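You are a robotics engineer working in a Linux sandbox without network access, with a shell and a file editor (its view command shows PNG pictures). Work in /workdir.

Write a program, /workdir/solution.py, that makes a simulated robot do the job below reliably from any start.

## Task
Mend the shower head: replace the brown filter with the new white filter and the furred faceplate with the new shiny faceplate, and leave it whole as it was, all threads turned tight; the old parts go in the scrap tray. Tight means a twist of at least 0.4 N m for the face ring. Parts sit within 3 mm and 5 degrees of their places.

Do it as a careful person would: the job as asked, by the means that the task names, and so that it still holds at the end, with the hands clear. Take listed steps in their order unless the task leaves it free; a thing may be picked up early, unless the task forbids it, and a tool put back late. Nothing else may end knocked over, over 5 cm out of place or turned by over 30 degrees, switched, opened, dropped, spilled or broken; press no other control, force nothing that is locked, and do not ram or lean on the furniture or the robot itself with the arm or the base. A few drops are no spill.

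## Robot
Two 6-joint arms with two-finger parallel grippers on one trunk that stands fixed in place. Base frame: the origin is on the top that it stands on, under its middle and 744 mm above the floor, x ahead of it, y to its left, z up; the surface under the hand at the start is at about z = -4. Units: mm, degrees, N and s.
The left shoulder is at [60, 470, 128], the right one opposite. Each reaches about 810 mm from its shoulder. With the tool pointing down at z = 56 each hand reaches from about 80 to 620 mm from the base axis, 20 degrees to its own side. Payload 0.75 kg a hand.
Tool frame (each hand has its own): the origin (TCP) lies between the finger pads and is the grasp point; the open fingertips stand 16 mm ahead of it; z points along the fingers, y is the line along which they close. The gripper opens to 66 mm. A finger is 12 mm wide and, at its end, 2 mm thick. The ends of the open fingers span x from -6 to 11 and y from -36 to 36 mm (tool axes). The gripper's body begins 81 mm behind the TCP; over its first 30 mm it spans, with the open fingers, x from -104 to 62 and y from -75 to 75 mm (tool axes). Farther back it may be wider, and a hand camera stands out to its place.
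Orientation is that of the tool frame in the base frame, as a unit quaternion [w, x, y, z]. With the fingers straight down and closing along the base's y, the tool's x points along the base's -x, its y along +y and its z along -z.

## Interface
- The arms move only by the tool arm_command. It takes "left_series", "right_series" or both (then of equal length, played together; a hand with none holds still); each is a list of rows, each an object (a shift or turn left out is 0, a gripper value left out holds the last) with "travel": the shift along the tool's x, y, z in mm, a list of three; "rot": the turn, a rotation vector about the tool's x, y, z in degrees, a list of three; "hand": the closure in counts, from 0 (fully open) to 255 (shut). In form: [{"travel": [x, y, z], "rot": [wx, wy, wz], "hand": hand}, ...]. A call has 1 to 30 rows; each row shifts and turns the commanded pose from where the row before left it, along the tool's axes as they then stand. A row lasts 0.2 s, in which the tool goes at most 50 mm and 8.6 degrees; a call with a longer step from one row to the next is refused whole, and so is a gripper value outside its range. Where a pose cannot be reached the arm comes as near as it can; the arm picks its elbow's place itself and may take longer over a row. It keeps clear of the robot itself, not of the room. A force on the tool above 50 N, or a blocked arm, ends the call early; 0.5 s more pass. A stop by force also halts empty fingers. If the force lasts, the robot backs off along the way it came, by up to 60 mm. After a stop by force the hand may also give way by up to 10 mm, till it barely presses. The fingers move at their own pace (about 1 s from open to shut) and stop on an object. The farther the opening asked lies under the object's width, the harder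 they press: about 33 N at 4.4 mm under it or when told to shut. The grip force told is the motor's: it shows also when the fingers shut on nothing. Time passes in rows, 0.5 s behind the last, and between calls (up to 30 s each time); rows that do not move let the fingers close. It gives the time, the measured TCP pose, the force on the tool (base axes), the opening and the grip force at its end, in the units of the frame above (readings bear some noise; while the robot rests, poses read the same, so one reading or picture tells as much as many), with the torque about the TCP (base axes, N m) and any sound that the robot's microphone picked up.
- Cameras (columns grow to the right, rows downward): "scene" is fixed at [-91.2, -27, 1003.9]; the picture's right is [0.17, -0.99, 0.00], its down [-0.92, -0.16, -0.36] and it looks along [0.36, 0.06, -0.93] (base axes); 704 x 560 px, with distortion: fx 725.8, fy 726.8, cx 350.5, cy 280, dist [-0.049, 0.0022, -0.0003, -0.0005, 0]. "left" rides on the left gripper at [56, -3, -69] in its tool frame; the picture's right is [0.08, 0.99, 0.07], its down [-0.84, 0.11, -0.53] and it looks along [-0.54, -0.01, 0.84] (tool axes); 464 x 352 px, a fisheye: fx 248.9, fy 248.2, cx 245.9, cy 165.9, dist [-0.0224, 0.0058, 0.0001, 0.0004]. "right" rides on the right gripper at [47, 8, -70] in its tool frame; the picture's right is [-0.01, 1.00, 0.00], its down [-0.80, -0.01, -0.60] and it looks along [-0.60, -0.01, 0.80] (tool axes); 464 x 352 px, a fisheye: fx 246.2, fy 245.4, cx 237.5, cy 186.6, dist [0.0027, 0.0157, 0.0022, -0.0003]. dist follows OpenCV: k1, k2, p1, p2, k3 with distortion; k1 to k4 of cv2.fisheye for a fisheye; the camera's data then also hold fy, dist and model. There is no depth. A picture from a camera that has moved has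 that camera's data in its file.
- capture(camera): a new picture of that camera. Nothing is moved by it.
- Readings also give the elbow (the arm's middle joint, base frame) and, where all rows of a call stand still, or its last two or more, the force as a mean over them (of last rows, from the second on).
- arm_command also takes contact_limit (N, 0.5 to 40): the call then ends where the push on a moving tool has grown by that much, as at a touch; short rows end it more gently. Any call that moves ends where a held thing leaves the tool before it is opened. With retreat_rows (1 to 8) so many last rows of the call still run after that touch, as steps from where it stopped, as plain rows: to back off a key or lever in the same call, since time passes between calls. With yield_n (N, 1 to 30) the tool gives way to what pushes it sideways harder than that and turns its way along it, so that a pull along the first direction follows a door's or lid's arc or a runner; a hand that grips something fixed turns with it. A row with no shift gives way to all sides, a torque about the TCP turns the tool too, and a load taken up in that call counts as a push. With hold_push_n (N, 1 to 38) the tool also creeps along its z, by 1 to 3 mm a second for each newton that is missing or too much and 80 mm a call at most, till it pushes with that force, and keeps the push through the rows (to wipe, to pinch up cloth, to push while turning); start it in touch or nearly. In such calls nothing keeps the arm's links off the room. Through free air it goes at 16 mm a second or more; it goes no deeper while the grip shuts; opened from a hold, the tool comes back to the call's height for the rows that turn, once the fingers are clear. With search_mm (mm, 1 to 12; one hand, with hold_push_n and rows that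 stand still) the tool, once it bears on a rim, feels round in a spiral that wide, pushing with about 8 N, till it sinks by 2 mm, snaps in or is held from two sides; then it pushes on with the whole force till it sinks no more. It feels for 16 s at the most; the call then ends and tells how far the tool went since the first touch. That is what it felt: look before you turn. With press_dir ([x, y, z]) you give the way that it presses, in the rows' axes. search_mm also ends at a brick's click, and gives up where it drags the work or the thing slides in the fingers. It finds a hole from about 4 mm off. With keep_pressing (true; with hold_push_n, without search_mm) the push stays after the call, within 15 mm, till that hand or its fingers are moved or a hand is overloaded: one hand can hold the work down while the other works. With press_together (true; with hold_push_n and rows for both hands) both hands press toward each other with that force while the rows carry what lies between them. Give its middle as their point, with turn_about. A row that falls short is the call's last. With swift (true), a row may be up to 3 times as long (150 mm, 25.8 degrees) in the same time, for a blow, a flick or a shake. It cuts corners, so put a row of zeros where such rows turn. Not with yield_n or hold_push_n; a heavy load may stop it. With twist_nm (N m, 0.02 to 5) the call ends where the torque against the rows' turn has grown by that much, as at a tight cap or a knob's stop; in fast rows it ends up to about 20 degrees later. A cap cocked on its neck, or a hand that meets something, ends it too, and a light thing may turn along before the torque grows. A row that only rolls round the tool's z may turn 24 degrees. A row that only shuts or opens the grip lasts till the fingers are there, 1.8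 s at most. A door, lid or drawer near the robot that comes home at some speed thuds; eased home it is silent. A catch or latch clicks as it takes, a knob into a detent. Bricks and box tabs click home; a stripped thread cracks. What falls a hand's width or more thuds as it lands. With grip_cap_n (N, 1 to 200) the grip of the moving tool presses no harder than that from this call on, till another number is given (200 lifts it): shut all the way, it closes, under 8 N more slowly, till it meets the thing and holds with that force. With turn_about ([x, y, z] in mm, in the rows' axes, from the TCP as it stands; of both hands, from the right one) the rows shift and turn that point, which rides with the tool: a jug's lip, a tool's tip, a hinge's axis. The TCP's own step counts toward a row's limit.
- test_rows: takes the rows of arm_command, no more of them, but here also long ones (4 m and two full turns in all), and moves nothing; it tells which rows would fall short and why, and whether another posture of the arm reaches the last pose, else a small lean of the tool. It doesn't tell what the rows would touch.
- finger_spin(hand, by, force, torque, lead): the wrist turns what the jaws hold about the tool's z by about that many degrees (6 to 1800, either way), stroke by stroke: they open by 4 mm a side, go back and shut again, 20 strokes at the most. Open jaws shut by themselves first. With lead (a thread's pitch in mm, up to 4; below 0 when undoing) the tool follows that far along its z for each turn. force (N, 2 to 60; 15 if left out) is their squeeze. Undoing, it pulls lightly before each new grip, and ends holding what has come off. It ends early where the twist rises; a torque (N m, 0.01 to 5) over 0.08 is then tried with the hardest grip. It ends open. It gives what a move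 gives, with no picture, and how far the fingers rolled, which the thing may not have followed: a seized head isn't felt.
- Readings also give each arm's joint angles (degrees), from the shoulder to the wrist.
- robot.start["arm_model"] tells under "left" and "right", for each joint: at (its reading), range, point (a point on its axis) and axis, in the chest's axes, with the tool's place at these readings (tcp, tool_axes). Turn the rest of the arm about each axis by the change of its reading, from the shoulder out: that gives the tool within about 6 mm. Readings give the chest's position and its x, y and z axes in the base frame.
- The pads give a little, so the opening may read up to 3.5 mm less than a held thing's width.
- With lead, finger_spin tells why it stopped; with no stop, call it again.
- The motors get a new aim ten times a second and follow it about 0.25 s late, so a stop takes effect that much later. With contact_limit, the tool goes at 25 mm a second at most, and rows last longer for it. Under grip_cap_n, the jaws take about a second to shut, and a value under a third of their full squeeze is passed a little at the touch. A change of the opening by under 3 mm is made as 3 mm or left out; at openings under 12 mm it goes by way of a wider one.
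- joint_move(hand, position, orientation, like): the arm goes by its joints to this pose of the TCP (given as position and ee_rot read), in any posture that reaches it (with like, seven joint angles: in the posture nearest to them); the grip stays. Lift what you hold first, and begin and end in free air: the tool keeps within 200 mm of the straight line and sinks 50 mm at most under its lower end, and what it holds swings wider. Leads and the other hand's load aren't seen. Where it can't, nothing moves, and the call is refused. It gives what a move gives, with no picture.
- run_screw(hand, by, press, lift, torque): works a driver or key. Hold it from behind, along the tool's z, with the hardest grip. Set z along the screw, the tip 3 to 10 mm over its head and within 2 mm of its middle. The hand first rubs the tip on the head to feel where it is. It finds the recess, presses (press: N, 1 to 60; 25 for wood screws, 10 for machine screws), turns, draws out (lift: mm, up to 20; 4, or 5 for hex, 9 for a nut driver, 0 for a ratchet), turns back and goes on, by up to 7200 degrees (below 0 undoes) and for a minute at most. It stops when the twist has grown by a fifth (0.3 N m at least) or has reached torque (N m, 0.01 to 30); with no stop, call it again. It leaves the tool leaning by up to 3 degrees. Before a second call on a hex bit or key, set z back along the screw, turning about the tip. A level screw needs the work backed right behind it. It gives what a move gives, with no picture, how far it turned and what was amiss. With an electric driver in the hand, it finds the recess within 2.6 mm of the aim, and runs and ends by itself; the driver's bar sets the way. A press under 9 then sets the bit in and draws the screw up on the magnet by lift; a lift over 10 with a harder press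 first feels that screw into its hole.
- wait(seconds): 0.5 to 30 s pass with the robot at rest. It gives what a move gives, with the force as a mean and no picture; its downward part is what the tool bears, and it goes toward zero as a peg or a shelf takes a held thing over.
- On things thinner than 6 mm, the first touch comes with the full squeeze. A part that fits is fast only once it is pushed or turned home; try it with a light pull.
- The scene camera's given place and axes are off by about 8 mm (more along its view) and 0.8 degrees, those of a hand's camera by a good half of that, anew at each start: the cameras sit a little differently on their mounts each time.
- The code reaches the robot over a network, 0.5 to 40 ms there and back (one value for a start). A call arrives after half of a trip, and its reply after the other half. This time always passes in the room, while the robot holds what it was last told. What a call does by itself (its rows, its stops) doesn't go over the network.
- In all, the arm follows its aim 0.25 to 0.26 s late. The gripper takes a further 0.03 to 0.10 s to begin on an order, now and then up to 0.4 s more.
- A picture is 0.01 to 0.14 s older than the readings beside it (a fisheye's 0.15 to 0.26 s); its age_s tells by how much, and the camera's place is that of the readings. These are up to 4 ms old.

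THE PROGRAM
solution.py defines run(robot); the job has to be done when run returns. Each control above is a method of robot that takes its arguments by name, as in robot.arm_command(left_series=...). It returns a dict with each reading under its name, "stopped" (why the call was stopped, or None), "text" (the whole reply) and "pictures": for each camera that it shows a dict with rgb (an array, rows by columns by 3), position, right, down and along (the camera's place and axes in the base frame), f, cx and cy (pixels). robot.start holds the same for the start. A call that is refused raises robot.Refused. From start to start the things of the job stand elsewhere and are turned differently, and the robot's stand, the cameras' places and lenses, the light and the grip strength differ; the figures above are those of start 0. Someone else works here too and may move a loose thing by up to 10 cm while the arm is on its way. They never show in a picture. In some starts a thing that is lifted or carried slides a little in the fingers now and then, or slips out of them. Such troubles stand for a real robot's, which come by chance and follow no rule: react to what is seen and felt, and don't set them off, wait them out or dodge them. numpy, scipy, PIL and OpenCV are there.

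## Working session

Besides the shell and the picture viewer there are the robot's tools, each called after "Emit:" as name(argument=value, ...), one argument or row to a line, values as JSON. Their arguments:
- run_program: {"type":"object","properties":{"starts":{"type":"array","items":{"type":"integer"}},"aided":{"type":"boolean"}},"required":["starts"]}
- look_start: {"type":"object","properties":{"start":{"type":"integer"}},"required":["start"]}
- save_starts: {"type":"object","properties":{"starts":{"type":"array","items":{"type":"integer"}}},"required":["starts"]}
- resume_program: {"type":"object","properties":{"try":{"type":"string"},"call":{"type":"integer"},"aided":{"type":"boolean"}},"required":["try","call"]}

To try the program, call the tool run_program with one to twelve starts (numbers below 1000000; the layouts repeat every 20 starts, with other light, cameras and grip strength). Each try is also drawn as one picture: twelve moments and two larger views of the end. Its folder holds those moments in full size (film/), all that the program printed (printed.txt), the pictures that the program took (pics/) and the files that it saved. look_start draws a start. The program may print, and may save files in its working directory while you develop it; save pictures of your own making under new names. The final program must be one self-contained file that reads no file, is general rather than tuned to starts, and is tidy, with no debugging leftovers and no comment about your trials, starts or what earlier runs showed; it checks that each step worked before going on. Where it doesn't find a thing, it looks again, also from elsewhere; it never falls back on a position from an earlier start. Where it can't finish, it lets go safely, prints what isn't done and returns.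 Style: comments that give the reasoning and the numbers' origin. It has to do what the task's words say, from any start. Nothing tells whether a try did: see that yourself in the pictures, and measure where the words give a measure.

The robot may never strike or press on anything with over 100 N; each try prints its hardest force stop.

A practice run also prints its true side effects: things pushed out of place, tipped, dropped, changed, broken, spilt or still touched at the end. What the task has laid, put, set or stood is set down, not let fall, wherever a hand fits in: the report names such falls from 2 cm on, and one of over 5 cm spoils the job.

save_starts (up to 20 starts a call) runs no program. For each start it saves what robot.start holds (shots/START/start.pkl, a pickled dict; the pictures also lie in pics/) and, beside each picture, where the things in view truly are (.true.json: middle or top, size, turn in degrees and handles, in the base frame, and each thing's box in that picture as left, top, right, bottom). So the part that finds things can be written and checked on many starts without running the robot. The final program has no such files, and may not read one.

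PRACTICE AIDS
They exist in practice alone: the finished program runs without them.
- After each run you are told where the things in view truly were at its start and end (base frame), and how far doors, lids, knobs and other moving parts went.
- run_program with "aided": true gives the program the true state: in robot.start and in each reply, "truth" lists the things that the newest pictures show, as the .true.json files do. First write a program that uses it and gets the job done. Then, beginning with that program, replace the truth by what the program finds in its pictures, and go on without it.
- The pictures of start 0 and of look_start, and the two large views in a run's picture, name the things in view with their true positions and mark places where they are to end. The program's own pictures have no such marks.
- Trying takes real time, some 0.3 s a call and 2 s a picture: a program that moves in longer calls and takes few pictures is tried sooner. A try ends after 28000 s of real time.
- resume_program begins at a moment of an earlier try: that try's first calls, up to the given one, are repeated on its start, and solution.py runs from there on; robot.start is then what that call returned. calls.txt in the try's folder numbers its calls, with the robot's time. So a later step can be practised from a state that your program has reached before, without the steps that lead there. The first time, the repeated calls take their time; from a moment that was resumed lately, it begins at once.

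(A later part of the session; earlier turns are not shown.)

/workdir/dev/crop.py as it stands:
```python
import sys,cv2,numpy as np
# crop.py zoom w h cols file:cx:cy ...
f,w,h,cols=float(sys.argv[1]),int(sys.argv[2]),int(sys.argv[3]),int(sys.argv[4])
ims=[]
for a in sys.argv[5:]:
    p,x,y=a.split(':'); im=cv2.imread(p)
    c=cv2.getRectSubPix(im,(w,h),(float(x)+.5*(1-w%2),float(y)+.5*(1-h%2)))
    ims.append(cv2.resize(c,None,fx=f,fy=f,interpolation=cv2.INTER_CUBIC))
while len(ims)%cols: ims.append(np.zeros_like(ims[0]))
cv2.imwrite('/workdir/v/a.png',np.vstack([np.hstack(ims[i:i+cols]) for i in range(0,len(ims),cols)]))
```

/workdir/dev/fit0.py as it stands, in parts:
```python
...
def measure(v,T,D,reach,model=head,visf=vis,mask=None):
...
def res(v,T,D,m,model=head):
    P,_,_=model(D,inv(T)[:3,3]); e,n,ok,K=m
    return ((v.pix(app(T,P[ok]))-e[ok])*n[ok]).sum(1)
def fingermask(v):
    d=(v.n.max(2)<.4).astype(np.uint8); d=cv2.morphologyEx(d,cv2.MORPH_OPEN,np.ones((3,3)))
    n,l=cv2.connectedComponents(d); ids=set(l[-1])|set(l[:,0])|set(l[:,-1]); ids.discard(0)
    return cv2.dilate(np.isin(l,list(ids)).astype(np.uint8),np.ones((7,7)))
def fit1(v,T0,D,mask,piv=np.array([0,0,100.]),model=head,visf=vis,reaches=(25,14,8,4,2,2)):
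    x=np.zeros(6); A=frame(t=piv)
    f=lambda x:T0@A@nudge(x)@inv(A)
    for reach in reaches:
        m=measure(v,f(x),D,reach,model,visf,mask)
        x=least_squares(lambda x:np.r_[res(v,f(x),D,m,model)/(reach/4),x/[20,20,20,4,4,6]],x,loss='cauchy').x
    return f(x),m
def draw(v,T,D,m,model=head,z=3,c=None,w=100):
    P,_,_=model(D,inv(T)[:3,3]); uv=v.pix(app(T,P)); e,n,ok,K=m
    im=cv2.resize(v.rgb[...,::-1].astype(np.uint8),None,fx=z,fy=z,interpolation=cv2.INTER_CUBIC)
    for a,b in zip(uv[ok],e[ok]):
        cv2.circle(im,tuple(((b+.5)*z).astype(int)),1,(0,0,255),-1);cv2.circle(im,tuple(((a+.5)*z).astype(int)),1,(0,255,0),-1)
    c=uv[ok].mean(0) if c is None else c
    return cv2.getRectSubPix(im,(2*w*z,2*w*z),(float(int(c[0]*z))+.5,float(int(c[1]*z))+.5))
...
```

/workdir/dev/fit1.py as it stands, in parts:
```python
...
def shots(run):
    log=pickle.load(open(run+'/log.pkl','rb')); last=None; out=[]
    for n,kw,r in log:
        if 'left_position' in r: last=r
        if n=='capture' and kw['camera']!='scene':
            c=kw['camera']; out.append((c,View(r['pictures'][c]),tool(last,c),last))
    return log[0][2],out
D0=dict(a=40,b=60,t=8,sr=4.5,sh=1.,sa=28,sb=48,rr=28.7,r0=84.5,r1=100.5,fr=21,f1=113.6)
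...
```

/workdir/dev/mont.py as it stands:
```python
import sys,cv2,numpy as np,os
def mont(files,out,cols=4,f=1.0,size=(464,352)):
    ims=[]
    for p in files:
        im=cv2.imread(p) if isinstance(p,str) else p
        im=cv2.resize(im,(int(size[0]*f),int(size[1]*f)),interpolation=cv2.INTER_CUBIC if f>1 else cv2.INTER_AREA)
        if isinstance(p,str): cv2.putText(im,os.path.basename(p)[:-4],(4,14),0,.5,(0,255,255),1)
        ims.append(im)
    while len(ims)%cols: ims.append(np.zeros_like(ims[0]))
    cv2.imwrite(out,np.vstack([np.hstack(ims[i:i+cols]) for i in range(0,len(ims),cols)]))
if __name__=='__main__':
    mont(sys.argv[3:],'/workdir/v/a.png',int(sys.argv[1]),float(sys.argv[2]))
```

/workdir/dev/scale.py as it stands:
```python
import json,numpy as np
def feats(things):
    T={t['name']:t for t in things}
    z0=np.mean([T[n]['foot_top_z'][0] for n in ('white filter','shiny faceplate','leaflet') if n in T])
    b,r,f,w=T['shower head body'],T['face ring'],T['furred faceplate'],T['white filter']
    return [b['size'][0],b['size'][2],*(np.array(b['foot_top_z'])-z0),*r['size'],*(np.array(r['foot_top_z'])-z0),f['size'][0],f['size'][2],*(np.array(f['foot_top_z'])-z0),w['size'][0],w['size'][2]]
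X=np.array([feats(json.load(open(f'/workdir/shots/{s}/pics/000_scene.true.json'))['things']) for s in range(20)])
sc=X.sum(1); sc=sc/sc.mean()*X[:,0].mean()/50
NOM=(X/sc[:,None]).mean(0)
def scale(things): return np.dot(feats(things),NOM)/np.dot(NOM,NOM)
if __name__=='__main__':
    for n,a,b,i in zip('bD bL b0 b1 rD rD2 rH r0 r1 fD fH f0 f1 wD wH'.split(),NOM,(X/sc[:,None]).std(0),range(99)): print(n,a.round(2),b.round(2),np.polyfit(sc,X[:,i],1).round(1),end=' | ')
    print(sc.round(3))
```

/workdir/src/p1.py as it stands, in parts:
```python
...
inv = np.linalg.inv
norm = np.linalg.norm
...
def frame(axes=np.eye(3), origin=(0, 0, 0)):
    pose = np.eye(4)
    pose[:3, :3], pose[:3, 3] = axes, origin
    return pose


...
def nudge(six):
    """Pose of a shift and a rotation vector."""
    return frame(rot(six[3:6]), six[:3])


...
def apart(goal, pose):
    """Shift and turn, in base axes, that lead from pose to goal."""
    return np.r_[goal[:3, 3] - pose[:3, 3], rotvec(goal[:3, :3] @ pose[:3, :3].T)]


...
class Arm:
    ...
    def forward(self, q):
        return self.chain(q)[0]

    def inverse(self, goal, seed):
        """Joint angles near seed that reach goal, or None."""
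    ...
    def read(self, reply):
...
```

View /workdir/v/a.png

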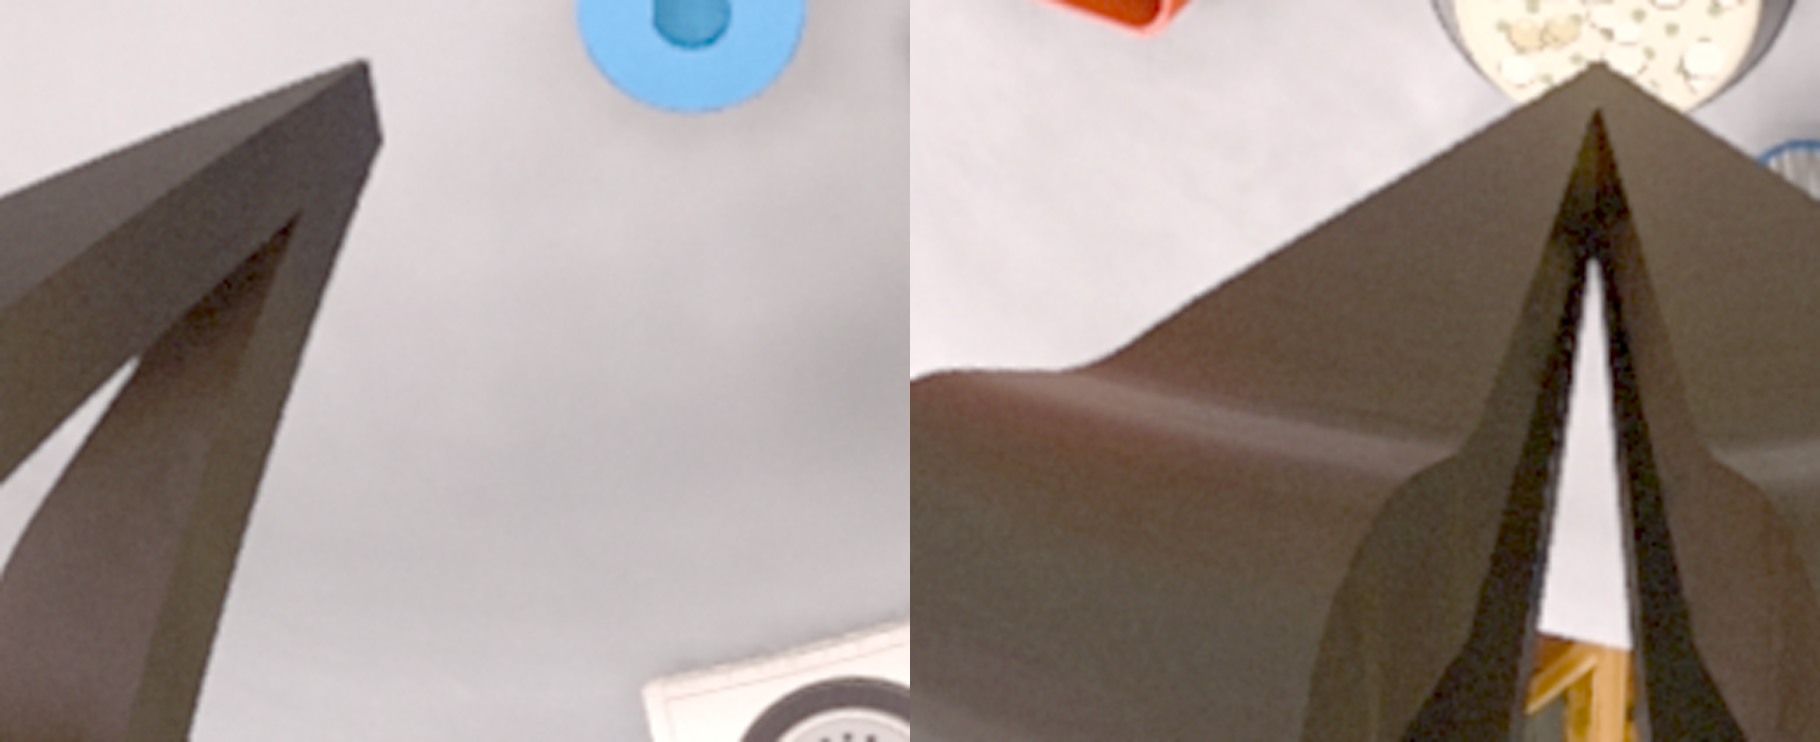

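```bash
cd /workdir; cat > dev/fit2.py <<'EOF'
from fit1 import *
def fing(D,eye):
    P,Tn=[],[]
    for sg in (-1,1):
        w=D['w']/2+D['w0']
        pts=[((D['bx'],D['by'],-12),(D['ax'],D['ay'],16),16),((D['cx'],0,16),(D['dx'],D['dy'],D['dz']),8),((D['dx'],D['dy'],D['dz']),(D['ex'],D['ey'],-20),16)]
        for a,b,n in pts:
            a=(np.array(a)+[0,w,0])*[1,sg,1]; b=(np.array(b)+[0,w,0])*[1,sg,1]
            P.append(a+np.outer(np.linspace(.12,.88,n),b-a)); Tn.append(np.tile((b-a)/np.linalg.norm(b-a)*sg,(n,1)))
    P=np.vstack(P); return P,np.vstack(Tn),np.array(['dark']*len(P))
allv=lambda D,eye,P,K:np.ones(len(P),bool)
D=dict(ax=6,ay=1.2,bx=15,by=20,cx=6,dx=-6,dy=0,dz=16,ex=-19,ey=3,w0=0)
MT=pickle.load(open('dev/mounts.pkl','rb'))
data=[]
for k,(run,side,M) in enumerate(MT):
    st,S=shots(run); S=[x for x in S if x[0]==side]
    for i in (0,3,4,5): data.append((k,S[i][1],S[i][3][side+'_grip_width']))
keys=list(D); x=np.zeros(len(keys)+6*len(MT))
def un(x): return {k:D[k]+x[i] for i,k in enumerate(keys)},[inv(frame(ro(y[3:])@M[:3,:3],M[:3,3]+y[:3])) for (_,_,M),y in zip(MT,x[len(keys):].reshape(-1,6))]
for reach in (25,15,8,4,2,2):
    D2,Ts=un(x); Ms=[measure(v,Ts[k],dict(D2,w=w),reach,fing,allv) for k,v,w in data]
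    def F(x):
        D2,Ts=un(x)
        return np.r_[np.concatenate([res(v,Ts[k],dict(D2,w=w),m,fing) for (k,v,w),m in zip(data,Ms)])/(reach/4),(x[len(keys):].reshape(-1,6)/[.5,.5,4,.2,.2,.5]).ravel(),x[:len(keys)]/10,(D2['ax']-D2['cx'])*10,(D2['dz']-16)*10]
    o=least_squares(F,x,loss='soft_l1',max_nfev=12); x=o.x
print({k:round(float(a),2) for k,a in un(x)[0].items()},np.median(np.abs(o.fun))*.5); print(x[len(keys):].reshape(-1,6)); print(np.array([inv(T)[:3,3] for T in un(x)[1]]))
mont([draw(v,Ts[k],dict(D2,w=w),m,fing,z=2,w=150) for (k,v,w),m in zip(data,Ms)][::9],'v/a.png',3,1,(600,600))
EOF
python3 dev/fit2.py
```

```text
{'ax': 7.3, 'ay': 1.59, 'bx': 12.85, 'by': 13.81, 'cx': 7.3, 'dx': -2.55, 'dy': -0.06, 'dz': 16.0, 'ex': -15.43, 'ey': 3.51, 'w0': 0.09} 0.14202504813107308
[[ 0.22  0.09 -4.45 -0.28 -0.05  0.45]
 [-0.   -0.2  -2.81  0.1  -0.07 -0.1 ]
 [-0.07 -0.34 -1.9   0.07  0.04 -0.33]
 [ 0.52 -0.02 -0.16  0.11  0.07 -0.42]
 [-0.37 -0.3   0.67 -0.1  -0.01 -0.39]
 [-0.23  0.23  8.09  0.11  0.01  0.35]]
[[ 48.55  -8.73 -68.76]
 [ 49.9   -5.23 -69.79]
 [ 49.02  -6.99 -70.86]
 [ 51.55   4.43 -69.56]
 [ 45.53  -0.81 -66.95]
 [ 45.92   0.85 -60.72]]
```

View /workdir/v/a.png

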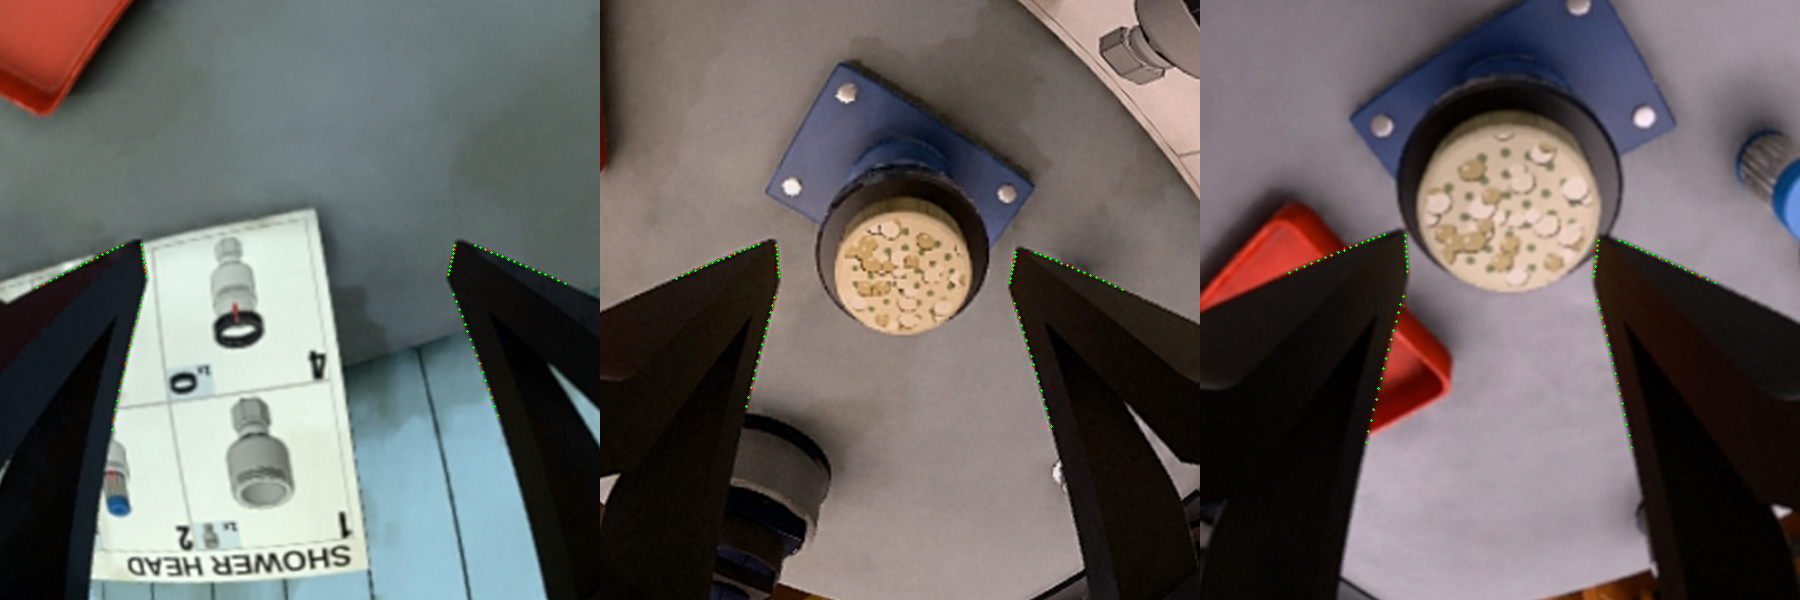

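```bash
cd /workdir; cat > dev/fit3.py <<'EOF'
from fit1 import *
import importlib.util
sys.path.insert(0,'/workdir/src'); import p1
class Fake:
    def __init__(s,st): s.start=st
CAM={('9','left'):[48.55,-8.73,-68.76],('9','right'):[49.9,-5.23,-69.79],('14','left'):[49.02,-6.99,-70.86],('14','right'):[51.55,4.43,-69.56],('19','left'):[45.53,-.81,-66.95],('19','right'):[45.92,.85,-60.72]}
def tau(a,q):
    link=np.eye(4); ax=[];pt=[]
    for axis,point,turn in zip(a.axes,a.points,q-a.q_model):
        ax.append(link[:3,:3]@axis); pt.append(app(link,point)); R=ro(axis*turn); link=link@frame(R,point-R@point)
    ms=[(1,(pt[1]+pt[2])/2,.8),(2,(pt[2]+pt[4])/2,.75),(5,pt[5],.9)]
    return np.array([sum(np.dot(ax[j],np.cross(p-pt[j],[0,0,-9.81*m]))/1000 for k,p,m in ms if k>=j) for j in range(6)])
for run,side,M in pickle.load(open('dev/mounts.pkl','rb')):
    st,S=shots(run); s=scale(st['truth']); T={t['name']:t for t in st['truth']}; b=T['shower head body']
    Tw=frame(ro([0,0,b['yaw']+90]),[*b['centre'][:2],b['centre'][2]-50.9*s])
    D={k:a*s for k,a in dict(D0,a=39.9,b=59.8,sr=4.58,sh=3.5,sb=47.8,rr=28.45,fr=20.8).items()}
    M[:3,3]=CAM[run.split('start')[1],side]; a=p1.Arm(Fake(st),side)
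    S=[x for x in S if x[0]==side]; mask=fingermask(S[0][1]); given=inv(S[0][2])@S[0][1].T
    obs=[]; x=np.zeros(16)
    def pred(x,q): 
        t=tau(a,q); return a.forward(q+x[:6]+t*np.r_[0,x[6:10],0])
    def head_(x): return Tw@nudge(np.r_[x[10:13],0,0,x[13]])
    def R_(x):
        o=[]
        for q,Tc in obs:
            Tc=Tc.copy(); Tc[:3,3]*=1+x[14]/100
            o.append(p1.apart(head_(x)@inv(M@Tc),pred(x,q)))
        return np.array(o)
    for i,(c,v,Tt,r) in enumerate(S[1:]):
        a.read(r); q=a.inverse(v.T@inv(given),a.q)
        if r[side+'_grip_width']<30: continue
        T0=inv(pred(x,q)@M)@head_(x); uv=v.pix(app(T0,[[0,0,0],[0,0,100]]))
        if (uv<10).any() or (uv>[450,340]).any() or mask[uv[:,1].astype(int),uv[:,0].astype(int)].any(): continue
        Tc,m=fit1(v,T0,D,mask)
        if np.median(np.abs(res(v,Tc,D,m)))>.35: continue
        obs.append((q,Tc))
        x=least_squares(lambda x:np.r_[(R_(x)/[.5,.5,.5,.15,.15,.2]).ravel(),x/[1,1,1,2,2,3,.2,.3,1,1,20,20,20,10,5,1]],x,loss='soft_l1',max_nfev=10).x
    print(run,side,len(obs),x[:15],'rms',np.sqrt((R_(x)**2).mean(0)))
print(tau(a,q))
EOF
python3 dev/fit3.py; P=runs/003_start19/pics; python3 dev/crop.py 4 120 130 4 $P/093_right.png:235:135 $P/103_right.png:160:235 $P/103_right.png:232:135 $P/093_right.png:225:290 $(ls runs/003_start9/pics/*right.png | tail -2 | head -1):240:135 $(ls runs/003_start14/pics/*right.png | tail -2 | head -1):240:115 $(ls runs/003_start14/pics/*right.png | tail -3 | head -1):240:115  $(ls runs/003_start14/pics/*right.png | tail -6 | head -1):240:115
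```

```text
runs/003_start9 left 6 [ 0.07  0.03 -0.12 -0.73 -0.16 -0.2   0.04 -0.08 -0.01 -0.01  2.14 -0.6  -0.47  3.74  0.53] rms [0.17 0.29 0.18 0.05 0.08 0.11]
runs/003_start9 right 10 [ -0.32   0.44  -0.46   2.8    2.48  -0.66   0.05   0.23   0.05  -0.13 -13.98   7.13  -8.28   0.71   0.41] rms [0.21 0.47 0.33 0.11 0.1  0.19]
runs/003_start14 left 7 [-0.03  0.28 -0.27 -2.93  4.43 -2.8  -0.01 -0.12 -0.01  0.18 -4.66  5.54  1.3   1.21  1.02] rms [0.33 0.28 0.19 0.11 0.15 0.11]
runs/003_start14 right 10 [ -0.29  -0.97   0.21   3.46   0.4    2.38   0.06   0.06   0.03  -0.33 -11.32   5.35   2.2    0.56  -0.41] rms [0.39 0.21 0.5  0.16 0.05 0.06]
runs/003_start19 left 7 [ 0.02  0.1  -0.03 -0.69  0.23  1.69 -0.01 -0.01 -0.02 -0.08  0.09  1.16  0.74  0.23  0.13] rms [0.37 0.39 0.38 0.09 0.09 0.09]
runs/003_start19 right 11 [-0.22 -1.24 -0.33  2.91 -0.12  1.88  0.09  0.21  0.02 -0.3  -7.48  6.14 -0.17 -0.17  0.72] rms [0.5  0.35 0.31 0.13 0.14 0.29]
[0.   5.04 3.72 0.   0.01 0.  ]
```

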